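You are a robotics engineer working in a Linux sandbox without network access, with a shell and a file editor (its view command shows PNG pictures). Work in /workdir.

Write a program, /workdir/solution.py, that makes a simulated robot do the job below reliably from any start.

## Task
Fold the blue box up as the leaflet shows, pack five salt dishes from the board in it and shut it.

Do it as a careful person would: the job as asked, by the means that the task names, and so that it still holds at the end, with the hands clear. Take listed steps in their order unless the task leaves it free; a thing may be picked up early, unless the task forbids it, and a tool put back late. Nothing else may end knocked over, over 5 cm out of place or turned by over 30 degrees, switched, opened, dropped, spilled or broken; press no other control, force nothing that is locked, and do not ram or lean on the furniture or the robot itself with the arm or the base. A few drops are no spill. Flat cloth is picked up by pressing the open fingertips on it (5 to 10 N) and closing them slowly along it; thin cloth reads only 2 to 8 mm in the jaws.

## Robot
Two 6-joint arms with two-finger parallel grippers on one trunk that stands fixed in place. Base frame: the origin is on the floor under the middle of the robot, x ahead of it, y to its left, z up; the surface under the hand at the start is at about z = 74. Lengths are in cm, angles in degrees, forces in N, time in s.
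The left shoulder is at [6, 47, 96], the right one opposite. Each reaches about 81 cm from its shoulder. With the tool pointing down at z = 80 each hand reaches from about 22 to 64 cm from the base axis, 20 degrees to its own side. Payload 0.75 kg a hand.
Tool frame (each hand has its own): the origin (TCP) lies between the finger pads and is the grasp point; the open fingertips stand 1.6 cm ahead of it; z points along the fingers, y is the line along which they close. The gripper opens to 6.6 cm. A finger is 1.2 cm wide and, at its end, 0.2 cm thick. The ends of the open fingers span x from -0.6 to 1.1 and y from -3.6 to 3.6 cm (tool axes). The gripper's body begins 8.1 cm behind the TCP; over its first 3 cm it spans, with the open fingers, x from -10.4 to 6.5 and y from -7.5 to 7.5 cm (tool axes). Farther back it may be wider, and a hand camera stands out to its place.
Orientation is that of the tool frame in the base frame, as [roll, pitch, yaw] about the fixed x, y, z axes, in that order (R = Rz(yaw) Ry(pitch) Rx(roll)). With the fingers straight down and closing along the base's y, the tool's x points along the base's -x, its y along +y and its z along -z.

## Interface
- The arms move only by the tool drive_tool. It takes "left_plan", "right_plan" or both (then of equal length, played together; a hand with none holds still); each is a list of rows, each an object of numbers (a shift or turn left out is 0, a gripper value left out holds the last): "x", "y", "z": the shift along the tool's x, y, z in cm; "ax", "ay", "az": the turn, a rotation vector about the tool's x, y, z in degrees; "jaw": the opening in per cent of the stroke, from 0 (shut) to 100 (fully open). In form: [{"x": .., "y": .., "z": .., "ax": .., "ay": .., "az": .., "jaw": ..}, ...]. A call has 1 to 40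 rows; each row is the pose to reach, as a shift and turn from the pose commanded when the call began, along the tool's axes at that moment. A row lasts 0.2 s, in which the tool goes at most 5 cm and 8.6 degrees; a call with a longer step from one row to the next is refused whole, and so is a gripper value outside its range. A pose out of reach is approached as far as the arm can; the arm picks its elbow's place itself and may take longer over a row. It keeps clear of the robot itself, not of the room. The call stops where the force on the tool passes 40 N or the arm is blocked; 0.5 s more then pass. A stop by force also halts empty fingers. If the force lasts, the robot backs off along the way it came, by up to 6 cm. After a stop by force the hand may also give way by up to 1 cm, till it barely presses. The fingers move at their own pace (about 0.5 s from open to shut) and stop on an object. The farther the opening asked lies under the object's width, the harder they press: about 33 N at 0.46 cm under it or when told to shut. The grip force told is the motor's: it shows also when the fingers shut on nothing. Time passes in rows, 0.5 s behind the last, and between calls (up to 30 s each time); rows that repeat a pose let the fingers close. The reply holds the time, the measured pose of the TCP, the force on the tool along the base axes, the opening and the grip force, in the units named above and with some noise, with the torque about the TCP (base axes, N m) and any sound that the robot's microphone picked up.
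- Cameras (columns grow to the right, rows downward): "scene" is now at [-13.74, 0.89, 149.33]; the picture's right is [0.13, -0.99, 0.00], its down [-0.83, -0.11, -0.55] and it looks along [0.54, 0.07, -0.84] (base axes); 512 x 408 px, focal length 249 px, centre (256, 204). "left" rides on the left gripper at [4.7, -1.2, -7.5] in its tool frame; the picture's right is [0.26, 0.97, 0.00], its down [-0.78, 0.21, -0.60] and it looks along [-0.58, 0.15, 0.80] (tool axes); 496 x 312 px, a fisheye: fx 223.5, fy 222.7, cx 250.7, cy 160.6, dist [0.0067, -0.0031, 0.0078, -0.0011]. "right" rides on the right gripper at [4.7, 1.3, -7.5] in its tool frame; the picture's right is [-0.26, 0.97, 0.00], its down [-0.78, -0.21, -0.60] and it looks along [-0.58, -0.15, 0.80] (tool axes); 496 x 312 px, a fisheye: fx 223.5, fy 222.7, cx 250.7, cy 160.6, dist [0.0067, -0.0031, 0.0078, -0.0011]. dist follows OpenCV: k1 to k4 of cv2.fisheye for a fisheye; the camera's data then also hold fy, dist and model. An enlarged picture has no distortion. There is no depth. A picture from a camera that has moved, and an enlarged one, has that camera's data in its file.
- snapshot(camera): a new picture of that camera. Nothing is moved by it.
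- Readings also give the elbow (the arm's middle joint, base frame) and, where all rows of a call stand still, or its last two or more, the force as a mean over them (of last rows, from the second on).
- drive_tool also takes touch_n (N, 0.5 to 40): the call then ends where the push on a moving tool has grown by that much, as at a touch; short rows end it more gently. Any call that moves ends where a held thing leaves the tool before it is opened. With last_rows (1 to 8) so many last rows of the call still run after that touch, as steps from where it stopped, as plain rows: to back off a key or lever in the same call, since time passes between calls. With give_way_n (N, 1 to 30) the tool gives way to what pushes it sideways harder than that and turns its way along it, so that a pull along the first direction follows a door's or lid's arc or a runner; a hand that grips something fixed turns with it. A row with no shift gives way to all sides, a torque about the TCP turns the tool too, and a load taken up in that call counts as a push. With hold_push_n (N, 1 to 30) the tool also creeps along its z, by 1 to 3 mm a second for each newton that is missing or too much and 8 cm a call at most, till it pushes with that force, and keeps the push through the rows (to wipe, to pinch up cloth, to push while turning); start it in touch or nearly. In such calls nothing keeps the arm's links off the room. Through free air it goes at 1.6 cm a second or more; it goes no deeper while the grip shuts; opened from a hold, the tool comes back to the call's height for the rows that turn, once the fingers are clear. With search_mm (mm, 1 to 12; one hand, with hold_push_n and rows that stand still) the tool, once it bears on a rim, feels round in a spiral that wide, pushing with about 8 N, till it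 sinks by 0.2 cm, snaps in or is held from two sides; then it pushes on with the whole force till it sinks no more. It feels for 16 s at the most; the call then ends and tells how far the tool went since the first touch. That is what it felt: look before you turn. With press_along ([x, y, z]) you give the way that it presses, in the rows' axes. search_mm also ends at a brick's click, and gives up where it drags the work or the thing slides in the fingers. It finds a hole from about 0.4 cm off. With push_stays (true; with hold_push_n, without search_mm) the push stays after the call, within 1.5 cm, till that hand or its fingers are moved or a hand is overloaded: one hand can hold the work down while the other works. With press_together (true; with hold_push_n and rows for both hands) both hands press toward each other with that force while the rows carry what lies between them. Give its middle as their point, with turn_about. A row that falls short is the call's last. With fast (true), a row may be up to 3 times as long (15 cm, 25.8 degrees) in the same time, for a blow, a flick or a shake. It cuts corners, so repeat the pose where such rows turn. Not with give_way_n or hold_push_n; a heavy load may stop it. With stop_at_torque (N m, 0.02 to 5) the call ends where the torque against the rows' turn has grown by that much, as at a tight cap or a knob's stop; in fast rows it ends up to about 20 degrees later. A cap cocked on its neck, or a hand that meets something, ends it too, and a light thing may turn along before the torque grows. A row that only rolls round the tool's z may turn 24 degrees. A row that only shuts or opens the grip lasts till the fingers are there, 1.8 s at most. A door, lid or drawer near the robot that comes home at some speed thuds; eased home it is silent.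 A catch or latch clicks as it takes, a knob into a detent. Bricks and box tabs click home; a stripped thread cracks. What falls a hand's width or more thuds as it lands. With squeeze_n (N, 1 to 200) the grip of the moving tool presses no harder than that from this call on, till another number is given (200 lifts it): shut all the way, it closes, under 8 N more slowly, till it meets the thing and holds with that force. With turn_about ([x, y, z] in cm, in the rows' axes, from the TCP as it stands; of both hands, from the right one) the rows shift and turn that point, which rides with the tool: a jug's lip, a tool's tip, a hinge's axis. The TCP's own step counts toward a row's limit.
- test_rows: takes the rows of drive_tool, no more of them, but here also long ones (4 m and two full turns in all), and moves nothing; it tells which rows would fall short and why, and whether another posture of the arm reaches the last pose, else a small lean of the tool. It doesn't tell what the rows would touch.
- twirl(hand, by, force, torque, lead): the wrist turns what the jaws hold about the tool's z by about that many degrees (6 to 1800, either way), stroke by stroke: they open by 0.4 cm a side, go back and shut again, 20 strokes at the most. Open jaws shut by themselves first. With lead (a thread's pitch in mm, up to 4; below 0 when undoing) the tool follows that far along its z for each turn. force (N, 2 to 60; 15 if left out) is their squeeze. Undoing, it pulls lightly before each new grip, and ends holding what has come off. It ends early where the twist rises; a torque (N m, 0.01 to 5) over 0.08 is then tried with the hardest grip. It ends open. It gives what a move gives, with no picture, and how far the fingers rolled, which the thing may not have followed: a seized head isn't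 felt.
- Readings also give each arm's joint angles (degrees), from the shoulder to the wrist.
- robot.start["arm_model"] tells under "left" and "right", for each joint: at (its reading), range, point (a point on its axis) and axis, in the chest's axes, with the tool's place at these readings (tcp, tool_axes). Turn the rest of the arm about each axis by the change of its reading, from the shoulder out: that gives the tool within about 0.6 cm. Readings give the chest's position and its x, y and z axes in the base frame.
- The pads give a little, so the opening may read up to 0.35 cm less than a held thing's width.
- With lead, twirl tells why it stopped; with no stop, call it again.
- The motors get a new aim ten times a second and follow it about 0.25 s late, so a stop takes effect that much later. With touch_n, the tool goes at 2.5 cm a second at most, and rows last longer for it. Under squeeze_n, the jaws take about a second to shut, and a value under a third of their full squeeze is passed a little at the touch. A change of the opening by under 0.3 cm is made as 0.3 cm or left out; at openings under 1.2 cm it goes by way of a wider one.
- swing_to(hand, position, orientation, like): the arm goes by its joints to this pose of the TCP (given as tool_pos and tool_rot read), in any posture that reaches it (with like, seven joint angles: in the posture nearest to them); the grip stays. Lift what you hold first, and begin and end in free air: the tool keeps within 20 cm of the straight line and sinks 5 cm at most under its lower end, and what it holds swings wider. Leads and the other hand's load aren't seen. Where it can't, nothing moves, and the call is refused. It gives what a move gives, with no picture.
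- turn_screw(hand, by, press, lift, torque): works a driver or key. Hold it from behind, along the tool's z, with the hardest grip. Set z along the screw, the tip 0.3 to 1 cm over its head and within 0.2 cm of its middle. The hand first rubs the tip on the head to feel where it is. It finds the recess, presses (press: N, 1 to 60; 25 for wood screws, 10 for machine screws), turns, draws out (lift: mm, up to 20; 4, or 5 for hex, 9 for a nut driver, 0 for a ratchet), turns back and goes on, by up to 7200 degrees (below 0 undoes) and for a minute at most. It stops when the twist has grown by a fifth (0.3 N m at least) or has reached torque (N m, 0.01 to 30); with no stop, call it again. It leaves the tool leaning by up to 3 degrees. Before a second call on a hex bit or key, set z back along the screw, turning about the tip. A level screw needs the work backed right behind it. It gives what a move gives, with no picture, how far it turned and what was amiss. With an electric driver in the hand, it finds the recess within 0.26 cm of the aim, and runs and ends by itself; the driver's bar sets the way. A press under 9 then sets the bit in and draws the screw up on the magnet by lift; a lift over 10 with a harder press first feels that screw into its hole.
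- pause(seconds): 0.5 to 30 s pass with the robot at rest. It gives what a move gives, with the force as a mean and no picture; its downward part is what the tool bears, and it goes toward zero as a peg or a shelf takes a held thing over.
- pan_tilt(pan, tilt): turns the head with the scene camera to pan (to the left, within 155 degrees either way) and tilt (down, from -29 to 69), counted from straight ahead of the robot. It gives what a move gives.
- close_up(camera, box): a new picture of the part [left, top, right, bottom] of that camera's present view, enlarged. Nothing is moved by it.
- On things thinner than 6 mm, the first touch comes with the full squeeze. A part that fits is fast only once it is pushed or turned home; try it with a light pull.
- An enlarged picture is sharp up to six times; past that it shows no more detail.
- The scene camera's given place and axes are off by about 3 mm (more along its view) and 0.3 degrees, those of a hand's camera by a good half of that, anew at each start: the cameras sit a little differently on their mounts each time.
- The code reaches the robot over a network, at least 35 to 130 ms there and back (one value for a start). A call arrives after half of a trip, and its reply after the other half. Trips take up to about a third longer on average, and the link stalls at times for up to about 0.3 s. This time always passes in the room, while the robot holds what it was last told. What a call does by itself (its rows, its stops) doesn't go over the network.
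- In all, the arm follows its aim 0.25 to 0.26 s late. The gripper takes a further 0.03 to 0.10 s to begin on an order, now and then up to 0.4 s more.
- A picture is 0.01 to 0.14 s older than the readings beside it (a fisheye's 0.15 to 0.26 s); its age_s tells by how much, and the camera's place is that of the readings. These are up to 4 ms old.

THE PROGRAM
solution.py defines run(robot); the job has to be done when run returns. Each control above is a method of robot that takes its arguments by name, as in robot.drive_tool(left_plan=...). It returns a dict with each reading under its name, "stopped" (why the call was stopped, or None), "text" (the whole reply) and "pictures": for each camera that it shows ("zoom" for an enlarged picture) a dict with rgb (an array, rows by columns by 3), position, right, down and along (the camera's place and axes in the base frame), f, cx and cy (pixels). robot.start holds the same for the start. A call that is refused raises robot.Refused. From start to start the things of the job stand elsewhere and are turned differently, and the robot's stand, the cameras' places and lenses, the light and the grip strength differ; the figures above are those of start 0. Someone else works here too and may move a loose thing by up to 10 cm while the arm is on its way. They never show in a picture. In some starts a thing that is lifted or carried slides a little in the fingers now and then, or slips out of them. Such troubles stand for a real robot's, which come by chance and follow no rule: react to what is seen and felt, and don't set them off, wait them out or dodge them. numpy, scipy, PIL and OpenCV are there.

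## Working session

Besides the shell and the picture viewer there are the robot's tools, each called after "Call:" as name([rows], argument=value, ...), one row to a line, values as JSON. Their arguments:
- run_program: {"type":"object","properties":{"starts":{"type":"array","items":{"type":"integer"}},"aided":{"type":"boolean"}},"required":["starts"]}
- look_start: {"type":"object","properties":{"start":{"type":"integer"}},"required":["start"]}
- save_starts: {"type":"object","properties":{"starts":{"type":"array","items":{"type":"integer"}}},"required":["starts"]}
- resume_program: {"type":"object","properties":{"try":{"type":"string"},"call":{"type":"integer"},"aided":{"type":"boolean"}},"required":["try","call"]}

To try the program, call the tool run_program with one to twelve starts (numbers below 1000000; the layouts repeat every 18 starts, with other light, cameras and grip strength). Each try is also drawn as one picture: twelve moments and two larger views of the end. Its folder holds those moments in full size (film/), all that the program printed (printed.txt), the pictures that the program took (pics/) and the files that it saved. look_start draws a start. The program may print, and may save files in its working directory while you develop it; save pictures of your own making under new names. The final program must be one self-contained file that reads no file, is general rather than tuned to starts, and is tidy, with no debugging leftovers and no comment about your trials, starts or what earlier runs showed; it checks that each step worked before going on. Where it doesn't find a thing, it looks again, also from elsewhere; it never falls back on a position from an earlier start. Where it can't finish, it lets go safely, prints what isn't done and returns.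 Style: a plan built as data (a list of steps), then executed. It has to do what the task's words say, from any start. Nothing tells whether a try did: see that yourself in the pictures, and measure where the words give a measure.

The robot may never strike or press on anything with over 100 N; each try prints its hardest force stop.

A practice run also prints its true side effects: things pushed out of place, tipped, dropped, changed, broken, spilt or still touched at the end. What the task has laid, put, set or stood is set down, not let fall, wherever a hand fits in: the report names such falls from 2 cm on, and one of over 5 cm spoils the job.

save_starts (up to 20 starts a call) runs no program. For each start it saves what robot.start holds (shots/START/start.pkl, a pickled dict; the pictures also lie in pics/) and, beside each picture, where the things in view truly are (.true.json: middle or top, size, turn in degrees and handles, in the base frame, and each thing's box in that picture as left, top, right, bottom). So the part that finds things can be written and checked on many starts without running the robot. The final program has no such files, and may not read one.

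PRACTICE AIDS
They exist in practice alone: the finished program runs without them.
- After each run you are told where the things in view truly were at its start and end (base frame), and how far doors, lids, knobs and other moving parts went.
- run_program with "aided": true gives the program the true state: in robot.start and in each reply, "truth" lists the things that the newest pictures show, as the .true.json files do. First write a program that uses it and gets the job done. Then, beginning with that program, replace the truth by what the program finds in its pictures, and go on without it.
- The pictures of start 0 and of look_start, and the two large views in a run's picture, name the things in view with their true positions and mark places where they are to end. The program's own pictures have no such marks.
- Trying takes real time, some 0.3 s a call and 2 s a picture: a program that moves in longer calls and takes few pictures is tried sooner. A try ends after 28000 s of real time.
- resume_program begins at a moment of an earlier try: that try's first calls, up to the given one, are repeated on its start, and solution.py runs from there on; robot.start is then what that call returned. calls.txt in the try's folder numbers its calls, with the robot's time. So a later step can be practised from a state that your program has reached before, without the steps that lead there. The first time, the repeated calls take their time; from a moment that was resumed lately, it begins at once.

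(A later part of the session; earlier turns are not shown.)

```bash
cd /workdir; cat src/e_rig.py src/f_bench.py
```

```text
# ---------------------------------------------------------------- moving

FREE, LOADED, PRESSING = np.ones(6), vec(0, 1, 1, 0, 0, 0), np.zeros(6)     # the joints that correct their aims
ROW_KEYS = ("x", "y", "z", "ax", "ay", "az")
OTHER = {"left": "right", "right": "left"}

# A place on a hand's way: the fingertips' frame, the opening, the push, and the box's shape at that moment.
Way = namedtuple("Way", "pose gap force box", defaults=(np.zeros(3), None))


class Blocked(Trouble):
    """A move was stopped on its way."""


def plan_rows(arm, aims, gaps):
    """The rows for these aims, long steps split, and for each row the aim that it leads to."""
    rows, index, last = [], [], arm.command
    for k, (q, gap) in enumerate(zip(aims, gaps)):
        pose = arm.tool(q)
        distance, angle = apart(last, pose)
        count = int(max(distance / 4.7, angle / 8.2)) + 1
        for part in range(1, count + 1):
            step = inverse(arm.command) @ blend(last, pose, part / count)
            rows.append(dict(zip(ROW_KEYS, map(float, np.r_[step[:3, 3], rotvec(step[:3, :3])])),
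                             jaw=float(np.clip(100 * gap / STROKE, 0, 100))))
            index.append(k)
        last = pose
    return rows, index


class Rig:
    """Both arms, moved one at a time along tracks of (readings, opening, push)."""

    def __init__(self, robot):
        self.robot = robot
        self.arms = {side: Arm(side, robot.start) for side in SIDES}
        self.heard = ""

    def take(self, reply):
        for arm in self.arms.values():
            arm.read(reply)
        self.heard += reply["text"]

    def wait(self, seconds):
        self.take(self.robot.pause(seconds=seconds))

    def drive(self, side, track, mode):
        """One call. Returns the number of the track's points that were reached."""
        arm = self.arms[side]
        path, gaps, forces = zip(*track)
        aims, before = arm.aims(path, forces), arm.joints
        rows, index = plan_rows(arm, aims, gaps)
        reply = self.robot.drive_tool(**{side + "_plan": rows})
        self.take(reply)
        short = re.search(r"out of reach.*?row (\d+)", reply["text"])
        if not reply["stopped"] and not short:
            arm.command, arm.opening, arm.push = arm.tool(aims[-1]), gaps[-1], forces[-1]
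            arm.strain = aims[-1] - arm.joints - arm.lead(arm.goal)
            arm.learn(before, mode)
            return len(track)
        row = short or re.search(r"row (\d+)", reply["stopped"])
        last = index[min(int(row.group(1)), len(index)) - 1] if row else len(track) - 1
        arm.goal, arm.opening, arm.push = arm.joints, gaps[last], np.zeros(3)
        arm.command = arm.tool(arm.joints + arm.lead(arm.joints))
        if reply["stopped"]:
            for each in self.arms.values():
                each.resign()
        if short:
            raise Blocked(f"the {side} hand cannot reach its way")
        return int(np.argmin([apart(arm.tip(q), arm.tip())[0] for q in path[:last + 1]]))

    def play(self, side, track, mode, stops=2):
        """Follow a track; after a stop by force the other hand takes up its work again and the rest goes slower."""
        while track:
            done = self.drive(side, track[:34], mode)
            stopped, track = done < len(track[:34]), track[done:]
            if stopped:
                other = self.arms[OTHER[side]]
                self.drive(OTHER[side], [(other.goal, other.opening, share * other.push) for share in (0.3, 0.7, 1)],
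                           PRESSING)
                stops -= 1
                if stops < 0:
                    raise Blocked(f"the {side} hand meets too much force")
                starts = [self.arms[side].goal] + [point[0] for point in track]
                track = [(q, *point[1:]) for start, point in zip(starts, track)
                         for q in ((start + point[0]) / 2, point[0])]

    def track(self, side, ways, speed):
        arm = self.arms[side]
        last, q, track = Way(arm.tip(arm.goal), arm.opening, arm.push), arm.goal, []
        for way in ways:
            distance, angle = apart(last.pose, way.pose)
            seconds = max(distance / speed, angle / 25, abs(way.gap - last.gap) / 8,
                          np.linalg.norm(way.force - last.force) / 20)
            for t in np.linspace(0, 1, max(1, int(np.ceil(seconds / 0.2))) + 1)[1:]:
                q = arm.joints_for(blend(last.pose, way.pose, t))
                if q is None:
                    raise Blocked(f"the {side} hand cannot reach its way")
                track.append((q, last.gap + t * (way.gap - last.gap), last.force + t * (way.force - last.force)))
            last = way
        return track

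    def go(self, side, ways, speed=10.0, mode=FREE, settle=0, dwell=0):
        """Move straight from way to way; returns by how much the fingertips miss the last one."""
        arm, track = self.arms[side], self.track(side, ways, speed)
        self.play(side, track + track[-1:] * dwell, mode)
        for _ in range(settle):
            if apart(arm.tip(), ways[-1].pose)[0] > 0.1:
                self.play(side, track[-1:], mode)
        return arm.tip()[:3, 3] - ways[-1].pose[:3, 3]


# ---------------------------------------------------------------- keeping clear

PLATE_EDGE, PLATE_TOP = 17.5, 83.3      # the plate that the arms stand on
AMPLE = 1.5                             # clearance that counts as enough


def arm_cloud(arm, ways):
    """What an arm takes up along its ways: points of the hand and of the forearm's axis."""
    return (np.concatenate([apply(way.pose, hand_points(way.gap)) for way in ways]),
            np.concatenate([arm.limbs(arm.joints_for(way.pose)) for way in ways]))


def clearance(arm, ways, table, things, other=None, touched=(), needed=-np.inf):
    """The least room that an arm has along its ways, in cm, its ease counted in; ends early once below `needed`.
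    `things` are points to keep off, `other` is the other arm's cloud; the fingers may meet the `touched` panels."""
    least = AMPLE
    postures = [arm.joints_for(way.pose) for way in ways]
    if any(q is None for q in postures):
        return -np.inf
    least = min(least, AMPLE * min(arm.ease(q) for q in postures))
    for way, q in zip(ways, postures):
        if least < needed:
            break
        limbs, points = arm.limbs(q), apply(way.pose, hand_points(way.gap))
        middle = apply(way.pose, (0, 0, -10))
        rooms = [np.maximum(points[:, 0] - PLATE_EDGE, points[:, 2] - PLATE_TOP).min() - 0.7,
                 points[-len(BODY):, 2].min() - table]
        cloud = things if other is None else np.r_[things, other[0]]
        near = cloud[np.linalg.norm(cloud - middle, axis=1) < 16]
        if len(near):
            rooms.append(np.min(hand_distance(way.pose, way.gap, near)))
        if other is not None:
            rooms.append(np.min(hand_distance(way.pose, way.gap, other[1])) - LINK_RADIUS)
            rooms.append(cdist(limbs, other[1]).min() - 2 * LINK_RADIUS)
        rooms.append(cdist(limbs, cloud[::3]).min() - LINK_RADIUS)
        if way.box is not None:
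            card, meant = way.box.points(touched)
            fingers, body = hand_distance(way.pose, way.gap, card)
            rooms += [body.min(), fingers[~meant].min() + (1.0 if touched else 0.0)]
        least = min(least, *rooms)
    return least


# ---------------------------------------------------------------- the work bench

# A piece of work for one hand: the ways in, through the work and out again, and the panels that it may touch.
Stroke = namedtuple("Stroke", "enter work leave touched")
ROOMY = 1.0         # a posture with this clearance is taken without a further search


def all_ways(stroke):
    return stroke.enter + stroke.work + stroke.leave


class Bench(Rig):
    """The arms with what they know of the room."""

    def __init__(self, robot):
        super().__init__(robot)
        self.box, self.table = None, 74.0
        self.things = np.zeros((1, 3))
        self.holding = dict.fromkeys(SIDES)     # the way at which a hand presses on the card

    def here(self, side):
        arm = self.arms[side]
        return Way(arm.tip(arm.goal), arm.opening)

    def room(self, side, ways, other=None, touched=(), needed=-np.inf):
        return clearance(self.arms[side], ways, self.table, self.things, other, touched, needed)

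    def choose(self, side, make, variants, other=None):
        """The first variant whose stroke has room enough, else the one with the most."""
        best = (-0.3, None)
        for variant in variants:
            stroke = make(*variant)
            room = self.room(side, all_ways(stroke), other, stroke.touched, best[0])
            if room > best[0]:
                best = room, variant
            if room >= ROOMY:
                break
        if best[1] is None:
            raise Trouble(f"the {side} hand has no room for its work")
        self.note(side, make.__name__, best)
        return best[1]

    def note(self, *what):
        pass

    def above(self, way, height=7.0):
        """The same way with the lower fingertip lifted to a height over the table."""
        lowest = way.pose[2, 3] - abs(way.pose[2, 1]) * way.gap / 2
        return Way(shifted(way.pose, max(1.0, self.table + height - lowest) * Z_AXIS), way.gap, box=way.box)

    def route(self, side, goal):
        """The roomiest of some routes through the air, with its clearance."""
        arm, start = self.arms[side], self.here(side)
        q0, q1 = arm.goal, arm.joints_for(goal.pose)
        other = arm_cloud(self.arms[OTHER[side]], [self.here(OTHER[side])])
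        count = int(max(apart(start.pose, goal.pose)[0] / 2.5, np.abs(q1 - q0).max() / 8)) + 3
        best = (-np.inf, None)
        for lift, straight in product((0, 4, 9, 15), (1, 0)):
            ways = []
            for t in np.linspace(0, 1, count + 1)[1:]:
                pose = arm.tip(q0 + t * (q1 - q0))
                line = start.pose[:3, 3] + t * (goal.pose[:3, 3] - start.pose[:3, 3])
                rise = lift * min(1, 4 * t, 4 - 4 * t) * Z_AXIS
                ways.append(Way(shifted(pose, straight * (line - pose[:3, 3]) + rise), goal.gap, box=self.box))
            room = self.room(side, ways[:-1], other, needed=best[0])
            if room > best[0]:
                best = room, ways
            if room >= ROOMY:
                break
        return best

    def travel(self, side, goal):
        self.let_go(side)
        room, ways = self.route(side, goal)
        if room < 0.3 and not self.holding[OTHER[side]]:
            self.park(OTHER[side])
            room, ways = self.route(side, goal)
        if room < -0.3:
            raise Trouble(f"the {side} hand finds no way through")
        self.go(side, ways, speed=14)

    def park(self, side):
        """Take a hand out of the way, and out of the scene camera's view of the box."""
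        s = SIGN[side]
        goal = Way(frame(hand(-40 * s), (36, 24 if s > 0 else -52, self.table + 16)), self.arms[side].opening)
        if apart(self.here(side).pose, goal.pose)[0] > 1:
            self.let_go(side)
            self.go(side, self.route(side, goal)[1], speed=14)

    # -------------------------------------------- holding the card down

    def pressing(self, x, y, heading, lean, bank, gap, boxes, touched):
        """Fingertips on the card that lies on the table, while the box takes the given shapes."""
        pose = frame(self.box.hand(heading, lean, bank), self.box.at(x, y, CARD))
        pose = shifted(pose, (pose[2, 3] - apply(pose, hand_points(gap))[:, 2].min()) * Z_AXIS)
        down = Way(pose, gap, box=self.box)
        return Stroke([self.above(down), self.above(down, 1.3)], [down._replace(box=box) for box in boxes], [], touched)

    def press(self, side, stroke, force):
        self.travel(side, stroke.enter[0])
        self.go(side, stroke.enter[1:], settle=1)
        down = stroke.work[0]
        self.go(side, [down, Way(down.pose, down.gap, -force * Z_AXIS)], speed=2, mode=PRESSING)
        self.holding[side] = stroke

    def let_go(self, side):
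        stroke, self.holding[side] = self.holding[side], None
        if stroke:
            self.go(side, stroke.enter[::-1], speed=12, mode=PRESSING)

    def bearing(self, side, point):
        """The way from an arm's shoulder to a point, in degrees from the box's x."""
        way = (point - self.arms[side].shoulder) @ self.box.pose[:3, :3]
        return np.degrees(np.arctan2(way[1], way[0]))

    def hold_for(self, worker, stroke, spots, force=15.0, gap=STROKE, touched=("floor",), turns=(0, 25, -25, 50, -50)):
        """Let the other hand hold the card down at the first of the spots that leaves room for the stroke."""
        side = OTHER[worker]
        other = arm_cloud(self.arms[worker], all_ways(stroke)[::2] + stroke.work[-1:])
        boxes = [way.box for way in stroke.work[::-4]]
        now = self.holding[side]
        if now and now.touched == touched and min(
                np.linalg.norm(now.work[0].pose[:3, 3] - self.box.at(*spot, CARD)) for spot in spots) < 1.5:
            if self.room(side, [now.work[0]._replace(box=box) for box in boxes], other, touched) >= 0.7 * ROOMY:
                return

        def holder(spot, turn, lean):
            return self.pressing(*spot, self.bearing(side, self.box.at(*spot, 0)) + turn, lean, 0, gap, boxes, touched)

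        variant = self.choose(side, holder, product(spots, turns, (12, 24, 36, 0)), other)
        self.let_go(worker)
        self.press(side, holder(*variant), force)

    # -------------------------------------------- folding with one finger

    def finger_way(self, box, name, spot, R, which, gap=STROKE, off=0.0):
        """One finger at a panel's outer face, or `off` from it, and above the table."""
        pose = shifted(touching(box, name, spot, R, which, gap), -off * box.frames()[name][:3, 2])
        lowest = apply(pose, finger(which, gap)[:14])[:, 2].min()
        return Way(shifted(pose, max(0.0, self.table + 0.2 - lowest) * Z_AXIS), gap, box=box)

    def perform(self, side, stroke, wait, speed=4.0):
        self.travel(side, stroke.enter[0])
        self.go(side, stroke.enter[1:], settle=1)
        self.go(side, stroke.work, speed=speed, mode=LOADED)
        self.wait(wait)
        self.check(side)
        self.go(side, stroke.leave, speed=8, mode=LOADED)

    def check(self, side):
        pass
```

```bash
cd /workdir; cat src/g_folds.py dev/h2.py dev/fake.py dev/sheet.py dev/lib.py
```

```text
FLAP = ("front", "top", "inner")


class Folder(Bench):
    """The folds of the leaflet."""

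    def floor_spots(self, side, xs, nearest):
        """Places on the floor for a holding hand, from `nearest` back toward its own side."""
        s = SIGN[side]
        return [(x, y) for y in np.arange(nearest, 9.1 * s, 3.0 * s) for x in xs]

    def fold_side(self, side):
        """Bend a side wall well past upright, so that it springs back to standing."""
        s, name = SIGN[side], side + " side"

        def overbend(bank, heading, x):
            R, start = self.box.hand(heading, 0, -s * bank), self.box.angles[name]

            def way(angle, off=0.0):
                return self.finger_way(self.box.folded({name: angle}), name, (x, s * (HALF_Y + 3.1)), R, s, off=off)

            first = way(start, 0.3)
            first = first._replace(pose=shifted(first.pose, 1.4 * s * self.box.pose[:3, 1]))
            back = [way(angle) for angle in np.arange(140, 79, -15)] + [way(72, 0.8)]
            return Stroke([self.above(first), first], [way(start, 0.3)] + [way(t) for t in np.linspace(start + 5, 153, 16)],
                          back + [self.above(back[-1])], (name, side + " front ear", side + " back ear"))

        variant = self.choose(side, overbend, product((30, 24, 36), (0, -12, 12), (0, -3, 3)))
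        self.hold_for(side, overbend(*variant), self.floor_spots(OTHER[side], (0,), 1.0 * s))
        self.look()
        self.perform(side, overbend(*variant), 8)

    def fold_ear(self, side, end):
        s, e, name = SIGN[side], {"front": -1, "back": 1}[end], f"{side} {end} ear"

        def ear(bank, heading, lean):
            R, start = self.box.hand(heading, lean, -s * bank), self.box.angles[name]

            def way(angle, off=0.0):
                height, radius = np.interp(angle, (20, 110), (0.8, 2.1)), np.interp(angle, (40, 100), (3.9, 3.3))
                spot = e * (EAR_X + radius), s * (HALF_Y + height)
                return self.finger_way(self.box.folded({name: angle}), name, spot, R, s, off=off)

            back = [way(angle) for angle in np.arange(140, 79, -15)] + [way(75, 0.5)]
            return Stroke([self.above(way(start, 1.0)), way(start, 1.0)], [way(t) for t in np.linspace(start, 152, 19)],
                          back + [self.above(back[-1])], (name, "floor", end))

        variant = self.choose(side, ear, product((30, 25, 36), (0, -15, 15, -30, 30), (0, -10)))
        self.hold_for(side, ear(*variant), self.floor_spots(OTHER[side], (0,), -2.0 * s))
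        self.look()
        self.perform(side, ear(*variant), 6)

    def pin_for(self, stroke, name, spots):
        """The left hand's shut fingertips hold a panel on the table, close to its crease."""
        other = arm_cloud(self.arms["right"], all_ways(stroke))
        boxes = [way.box for way in stroke.work[::-3]]

        def pin(spot, turn, lean, bank):
            heading = self.bearing("left", self.box.at(*spot, 0)) + turn
            return self.pressing(*spot, heading, lean, bank, 0.0, boxes, (name, "floor"))

        variant = self.choose("left", pin, product(spots, (0, -25, 25, -50), (12, 24, 36), (0, 12, -12)), other)
        self.press("left", pin(*variant), 16.0)

    def crease_by_lever(self, name):
        """Start the front or back crease: one hand pins that wall, the other lifts the floor by the right side."""
        e = {"front": -1, "back": 1}[name]

        def lever(angle, lean):
            wall = self.box.frames()["right side"]
            spot = apply(inverse(self.box.pose) @ wall, (-2.8 * e, -HALF_Y - 1.2, CARD / 2))
            R = wall[:3, :3] @ rot((90, 0, 0)) @ hand(0, e * lean)

            def way(tip, gap=0.0):
                box = self.box.tipped(name, tip)
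                return Way(frame(rot(0.6 * e * tip * box.pose[:3, 1]) @ R, box.at(*spot)), gap, box=box)

            around = way(0, 2.5)
            return Stroke([self.above(around, 9), self.above(around, 4.8), around],
                          [way(t) for t in np.linspace(0, angle, 7)], [around, self.above(around, 9)],
                          ("right side", "floor"))

        variant = self.choose("right", lever, product((52, 45), (15, 5, -5, 25)))
        self.pin_for(lever(*variant), name, [(e * (HALF_X + 1.2), y) for y in (1, 4, 6)])
        self.look()
        stroke = lever(*variant)
        self.travel("right", stroke.enter[0])
        self.go("right", stroke.enter[1:2], settle=1)
        self.go("right", stroke.enter[2:], speed=5)
        self.go("right", stroke.work[:1], mode=PRESSING, dwell=2)
        self.go("right", stroke.work[1:], speed=5, mode=LOADED)
        self.wait(7)
        self.check("right")
        self.go("right", stroke.work[::-1], speed=10, mode=LOADED)
        self.let_go("left")
        self.go("right", stroke.leave, mode=PRESSING)

    def raise_front(self):
        def under_flap(x, bank, heading, lean):
            R, start = self.box.hand(heading, lean, bank), vec(*[self.box.angles[name] for name in FLAP])
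            name, y = ("inner", -11.3) if x < -TOP_END else ("front", -11.8)

            def way(t, off=0.0):
                box = self.box.folded(dict(zip(FLAP, start + t * (vec(90, 7, 5) * (1, x < -TOP_END, x < -TOP_END) - start))))
                return self.finger_way(box, name, (x, y), R, -1, off=off)

            def beside(way):
                return way._replace(pose=shifted(way.pose, -2.6 * self.box.pose[:3, 1]))

            first, back = way(0, 0.3), [way(t) for t in (0.85, 0.7, 0.55)] + [way(0.42, 0.2)]
            return Stroke([self.above(beside(first)), beside(first)], [first] + [way(t) for t in np.linspace(0.08, 1, 10)],
                          back + [beside(back[-1]), self.above(beside(back[-1]), 9)], FLAP)

        variant = self.choose("right", under_flap, product((-12.4, -11.5, -9.4), (30, 24), (10, 25, 40), (0, -12, -24)))
        self.hold_for("right", under_flap(*variant), self.floor_spots("left", (4.5,), 3.0), touched=("floor", "back"))
        self.look()
        self.perform("right", under_flap(*variant), 5)

    def curl_front(self):
        """Pinch the inner wall and bend it over, so that rolling it does not push the front wall past the ears."""
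        def curl(tilt, y, lean, heading):
            s = np.sign(heading)

            def way(front, top, gap=0.0, slack=0.0):
                box = self.box.folded({"front": front, "top": top, "inner": min(top, 10)})
                R = box.hand(heading, s * lean, -s * (front + top + box.angles["inner"] - 90 + slack))
                return Way(frame(R, apply(box.frames()["inner"], (-TOP_END - 0.5, y, CARD / 2))), gap, box=box)

            upright = way(84, 3)
            edge = apply(inverse(self.box.pose) @ self.box.frames()["inner"], (-TAB_END, y, 0))
            astride = Way(shifted(upright.pose, self.box.pose[:3, 0] * (edge[0] + HALF_X + 2.6)), STROKE, box=self.box)
            bent = [way(84 - 44 * t, 3 + (tilt + 32) * t, slack=5) for t in np.linspace(0.1, 1, 8)]
            opened = way(48, 50, 2.5)
            return Stroke([self.above(astride, 11), astride],
                          [upright._replace(gap=2.0), upright, upright, upright] + bent,
                          [way(48, 50), opened, opened._replace(pose=opened.pose @ frame(p=(0, 0, -5.5)))], FLAP)

        variant = self.choose("right", curl, product((50, 42), (-3, -6), (5, 15, 25), (90, -90)))
        self.hold_for("right", curl(*variant), self.floor_spots("left", (4.9,), 3.0), touched=("floor", "back"))
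        self.look()
        self.perform("right", curl(*variant), 7)

    def roll_front(self):
        """One finger rolls the inner wall over the ears, the other backs the front wall; then they pinch."""
        def roll(y, lean, heading):
            s, start = np.sign(heading), [self.box.angles[name] for name in FLAP]
            R = self.box.hand(heading, s * lean)
            shapes = [start, (82, start[1] + 14, 10), (88, 85, 15), (90, 100, 30), (90, 100, 55), (90, 92, 82)]

            def way(t, off=0.0):
                angles = [np.interp(t, range(len(shapes)), values) for values in zip(*shapes)]
                box = self.box.folded(dict(zip(FLAP, angles)))
                pose = self.finger_way(box, "inner", (-13.2, y), R, -s, 0.0, off).pose
                spare = np.interp(t, (2, 3), (0.8, 0.17))
                gap = max(0.0, apply(inverse(box.pose), pose[:3, 3])[0] + HALF_X + spare)
                return Way(pose @ frame(p=(0, s * gap / 2, 0)), gap, box=box)

            first, last = way(0, 0.8), way(5)
            opened = last._replace(gap=3.0)
            return Stroke([self.above(first, 12), first],
                          [way(t) for t in np.linspace(0.25, 5, 20)] + [last._replace(gap=0.3)] * 4,
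                          [opened, self.above(opened, 10)], FLAP)

        variant = self.choose("right", roll, product((-3, -6), (5, 15), (90, -90)))
        self.hold_for("right", roll(*variant), self.floor_spots("left", (4.9,), 3.0), touched=("floor", "back"))
        self.look()
        self.perform("right", roll(*variant), 2)


exec(open('/workdir/dev/lib.py').read())
import builtins,os
_log=open('log.txt','w')
def print(*a,**k): builtins.print(*a,file=_log,flush=True)
class Counted:
    def __init__(s,robot,n=0): s.r=robot;s.n=n;s.start=robot.start;s.Refused=robot.Refused
    def __getattr__(s,k):
        f=getattr(s.r,k)
        def call(**kw):
            s.n+=1; r=f(**kw)
            extra=[l for l in r['text'].split('\n') if k in('drive_tool','pause') and not l.startswith(("time_s","left_","right_","chest","head","left joints","right joints","stops so far","stopped in"))]
            if extra or r['stopped']: print('NOTE',s.n,(r['stopped'] or '')[:90],extra)
            return r
        return call
TN={'front wall':'front','wall top':'top','inner wall':'inner','back wall':'back','left lid wing':'left wing','right lid wing':'right wing','lid flap':'tuck'}
def short(n): return ''.join(w[0] for w in n.split()) if ' ' in n else n
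def things(r):
    T=r['truth']; return T['things'] if isinstance(T,dict) else T
_k=[0]
class Dev(Folder):
    cams=('scene',); mag=3.5; focus=(2,0,2)
    def note(s,*w): print('  ',*[('%.1f %s'%(x[0],np.round(np.hstack(x[1]),1)) if isinstance(x,tuple) else x) for x in w])
    def save(s,name=None):
        d={k:v for k,v in s.__dict__.items() if k!='robot'}; pickle.dump((d,s.robot.n),open((name or 'c%d'%s.robot.n)+'.pkl','wb'))
    def zoom(s,P,mag):
        v=s.scene; u=v.project(np.array(P,float)); w,h=256/mag,204/mag; u=np.clip(u,(w,h),(512-w,408-h))
        r=s.robot.close_up(camera='scene',box=[int(u[0]-w),int(u[1]-h),int(u[0]+w),int(u[1]+h)]); p=r['pictures']['zoom']
        return View(p,camera_frame(p)@nudge(s.scene_error)),r
    def peek(s,tag='',update=False,side=None,cams=(),pic=True):
        v,r=s.zoom(s.box.at(*s.focus),s.mag); T={t['name']:t for t in things(r)}
        for c in cams:
            r=s.robot.snapshot(camera=c); T.update({t['name']:t for t in things(r)})
        if pic:
            _k[0]+=1; im=v.rgb[:,:,::-1].copy(); cv2.putText(im,'[%d] %s'%(s.robot.n,tag),(5,20),0,0.6,(0,0,255),2); cv2.imwrite('p%02d.png'%_k[0],im)
        A={TN.get(n[9:],n[9:]):t['now'] for n,t in T.items() if 'now' in t}; b=T.get('blue box')
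        txt='[%d] %s %s | %s'%(s.robot.n,tag,'%s %d tilt %d'%(b['centre'][:2],b['yaw']+90,b['tilt']) if b else '',' '.join('%s=%.0f'%(short(n),A[n]) for n in CREASES if n in A and abs(A[n])>1.5 and abs(A[n]-s.shown.get(n,0))>1.5))
        s.shown.update(A)
        if side: a=s.arms[side]; txt+=' tip %s F %s gap %.2f'%(apply(inverse(s.box.pose),a.tip()[:3,3]),a.force.round(),a.gap)
        print(txt)
        if update:
            s.box=s.box.folded(A); P=[];Q=[]
            for n,t in T.items():
                loc={'':(0,0),'left side':(0,HALF_Y),'right side':(0,-HALF_Y),'front':(-HALF_X,0),'back':(HALF_X,0)}.get(TN.get(n[9:],n[9:])) if n.startswith('blue box') else None
                if loc is not None: P.append(loc); Q.append((t.get('pivot') or t['centre'])[:2])
            if len(P)>=3:
                P=np.array(P,float);Q=np.array(Q);a=P-P.mean(0);b=Q-Q.mean(0)
                R=rot_z(np.degrees(np.arctan2((a[:,0]*b[:,1]-a[:,1]*b[:,0]).sum(),(a*b).sum()))); p=Q.mean(0)-R[:2,:2]@P.mean(0)
                if not hasattr(s,'fudge'): s.fudge=s.box.pose[:2,3]-p
                s.box.pose=frame(R,(*(p+s.fudge),s.table))
        s.save()
    def look(s,tag='look',pic=False,cams=()): s.peek(tag,True,pic=pic,cams=cams)
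    def see(s,tag,cams=()): s.look(tag,True,cams)
    every=0; watch=FLAP
    def check(s,side): s.peek('held',side=side)
    def perform(g,side,stroke,wait,speed=4.0):
        if not g.every: return super().perform(side,stroke,wait,speed)
        g.travel(side,stroke.enter[0]); g.go(side,stroke.enter[1:],settle=1)
        for k in range(0,len(stroke.work),g.every):
            w=stroke.work[k:k+g.every]; g.go(side,w,speed=speed,mode=LOADED); g.peek('%s'%np.round([w[-1].box.angles[n] for n in g.watch]),side=side)
        g.wait(wait); g.go(side,stroke.leave,speed=8,mode=LOADED)
def true_things(start,easel):
    t=truth_of(start); P=[]
    for d in t['dishes']: P+=[(d[0]+2.05*cosd(a),d[1]+2.05*sind(a),z) for a in range(0,360,24) for z in (76.4,77.6)]
    if 'board' in t: P+=list(apply(frame(rot_z(t['board']['yaw']),t['board']['centre']),block(-8,8,-12.5,12.5,0.59,0.6,1.0)))
    a,b=np.array(easel,float); n=unit(vec((b-a)[1],-(b-a)[0])); n*=np.sign(n[0])
    P+=[(*(p+n*0.25*h),74+h) for p in np.linspace(a,b,24) for h in np.arange(0,40,1.5)]
    return np.array(P)
def load(robot,path,cls=None):
    g=(cls or Dev).__new__(cls or Dev)
    o,n=pickle.load(open('/workdir/runs/'+path+'.pkl','rb'))
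    g.__dict__.update(o); g.robot=Counted(robot,n); g.shown={}
    return g
"""runs steps against a perfect robot with no physics, to try the planning"""
import sys,os; sys.path.insert(0,'/workdir/dev'); os.chdir('/tmp')
import h2
from h2 import *
h2._log=sys.stdout
class Fake(Dev):
    def drive(s,side,track,mode):
        a=s.arms[side]; path,gaps,forces=zip(*track); aims=a.aims(path,forces); rows,_=plan_rows(a,aims,gaps); assert len(rows)<=40
        a.command,a.opening,a.push,a.joints,a.gap=a.tool(aims[-1]),gaps[-1],forces[-1],path[-1],gaps[-1]; s.calls+=1; s.rows+=len(rows); return len(track)
    def wait(s,t): pass
    def peek(s,*a,**k): pass
class NoRobot: start=None; Refused=None
def fake(path):
    g=load(NoRobot,path,Fake); g.calls=g.rows=0; return g
exec(open('/workdir/dev/lib.py').read())
import glob
run=sorted(glob.glob('/workdir/runs/*'))[-1] if len(sys.argv)<2 or sys.argv[1]=='-' else '/workdir/runs/'+sys.argv[1]
f=sorted(glob.glob(run+'/p[0-9]*.png'))
if len(sys.argv)>2: f=[f[int(i)-1] for i in sys.argv[2].split(',')]
if not f: cv2.imwrite('/workdir/v/a.png',np.zeros((8,8,3),np.uint8))
if f: cv2.imwrite('/workdir/v/a.png',sheet([cv2.imread(x) for x in f],4 if len(f)>6 else 3,0.75 if len(f)>6 else 0.9))
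print(run); print(open(run+'/log.txt').read()[-6000:])
import glob as _g
for _f in sorted(_g.glob('/workdir/src/[a-y]_*.py')): exec(compile(open(_f).read(),_f,'exec'))
import pickle, json, sys, time
np.set_printoptions(suppress=True,precision=2,linewidth=200)
def sheet(ims,cols,scale=1.0):
    h=max(i.shape[0] for i in ims); w=max(i.shape[1] for i in ims)
    rows=(len(ims)+cols-1)//cols
    o=np.zeros((rows*h,cols*w,3),np.uint8)
    for k,i in enumerate(ims):
        o[k//cols*h:k//cols*h+i.shape[0],k%cols*w:k%cols*w+i.shape[1]]=i
    if scale!=1: o=cv2.resize(o,None,fx=scale,fy=scale,interpolation=cv2.INTER_AREA if scale<1 else cv2.INTER_CUBIC)
    return o
def truth_of(s):
    th={'dishes':[]}
    for c in ['scene','left','right']:
        for t in json.load(open(f'/workdir/shots/{s}/pics/000_{c}.true.json'))['things']:
            if t['name']=='salt dish':
                if t['centre'] not in th['dishes']: th['dishes'].append(t['centre'])
            else: th[t['name']]=t
    return th
def start_of(s): return pickle.load(open(f'/workdir/shots/{s}/start.pkl','rb'))
```

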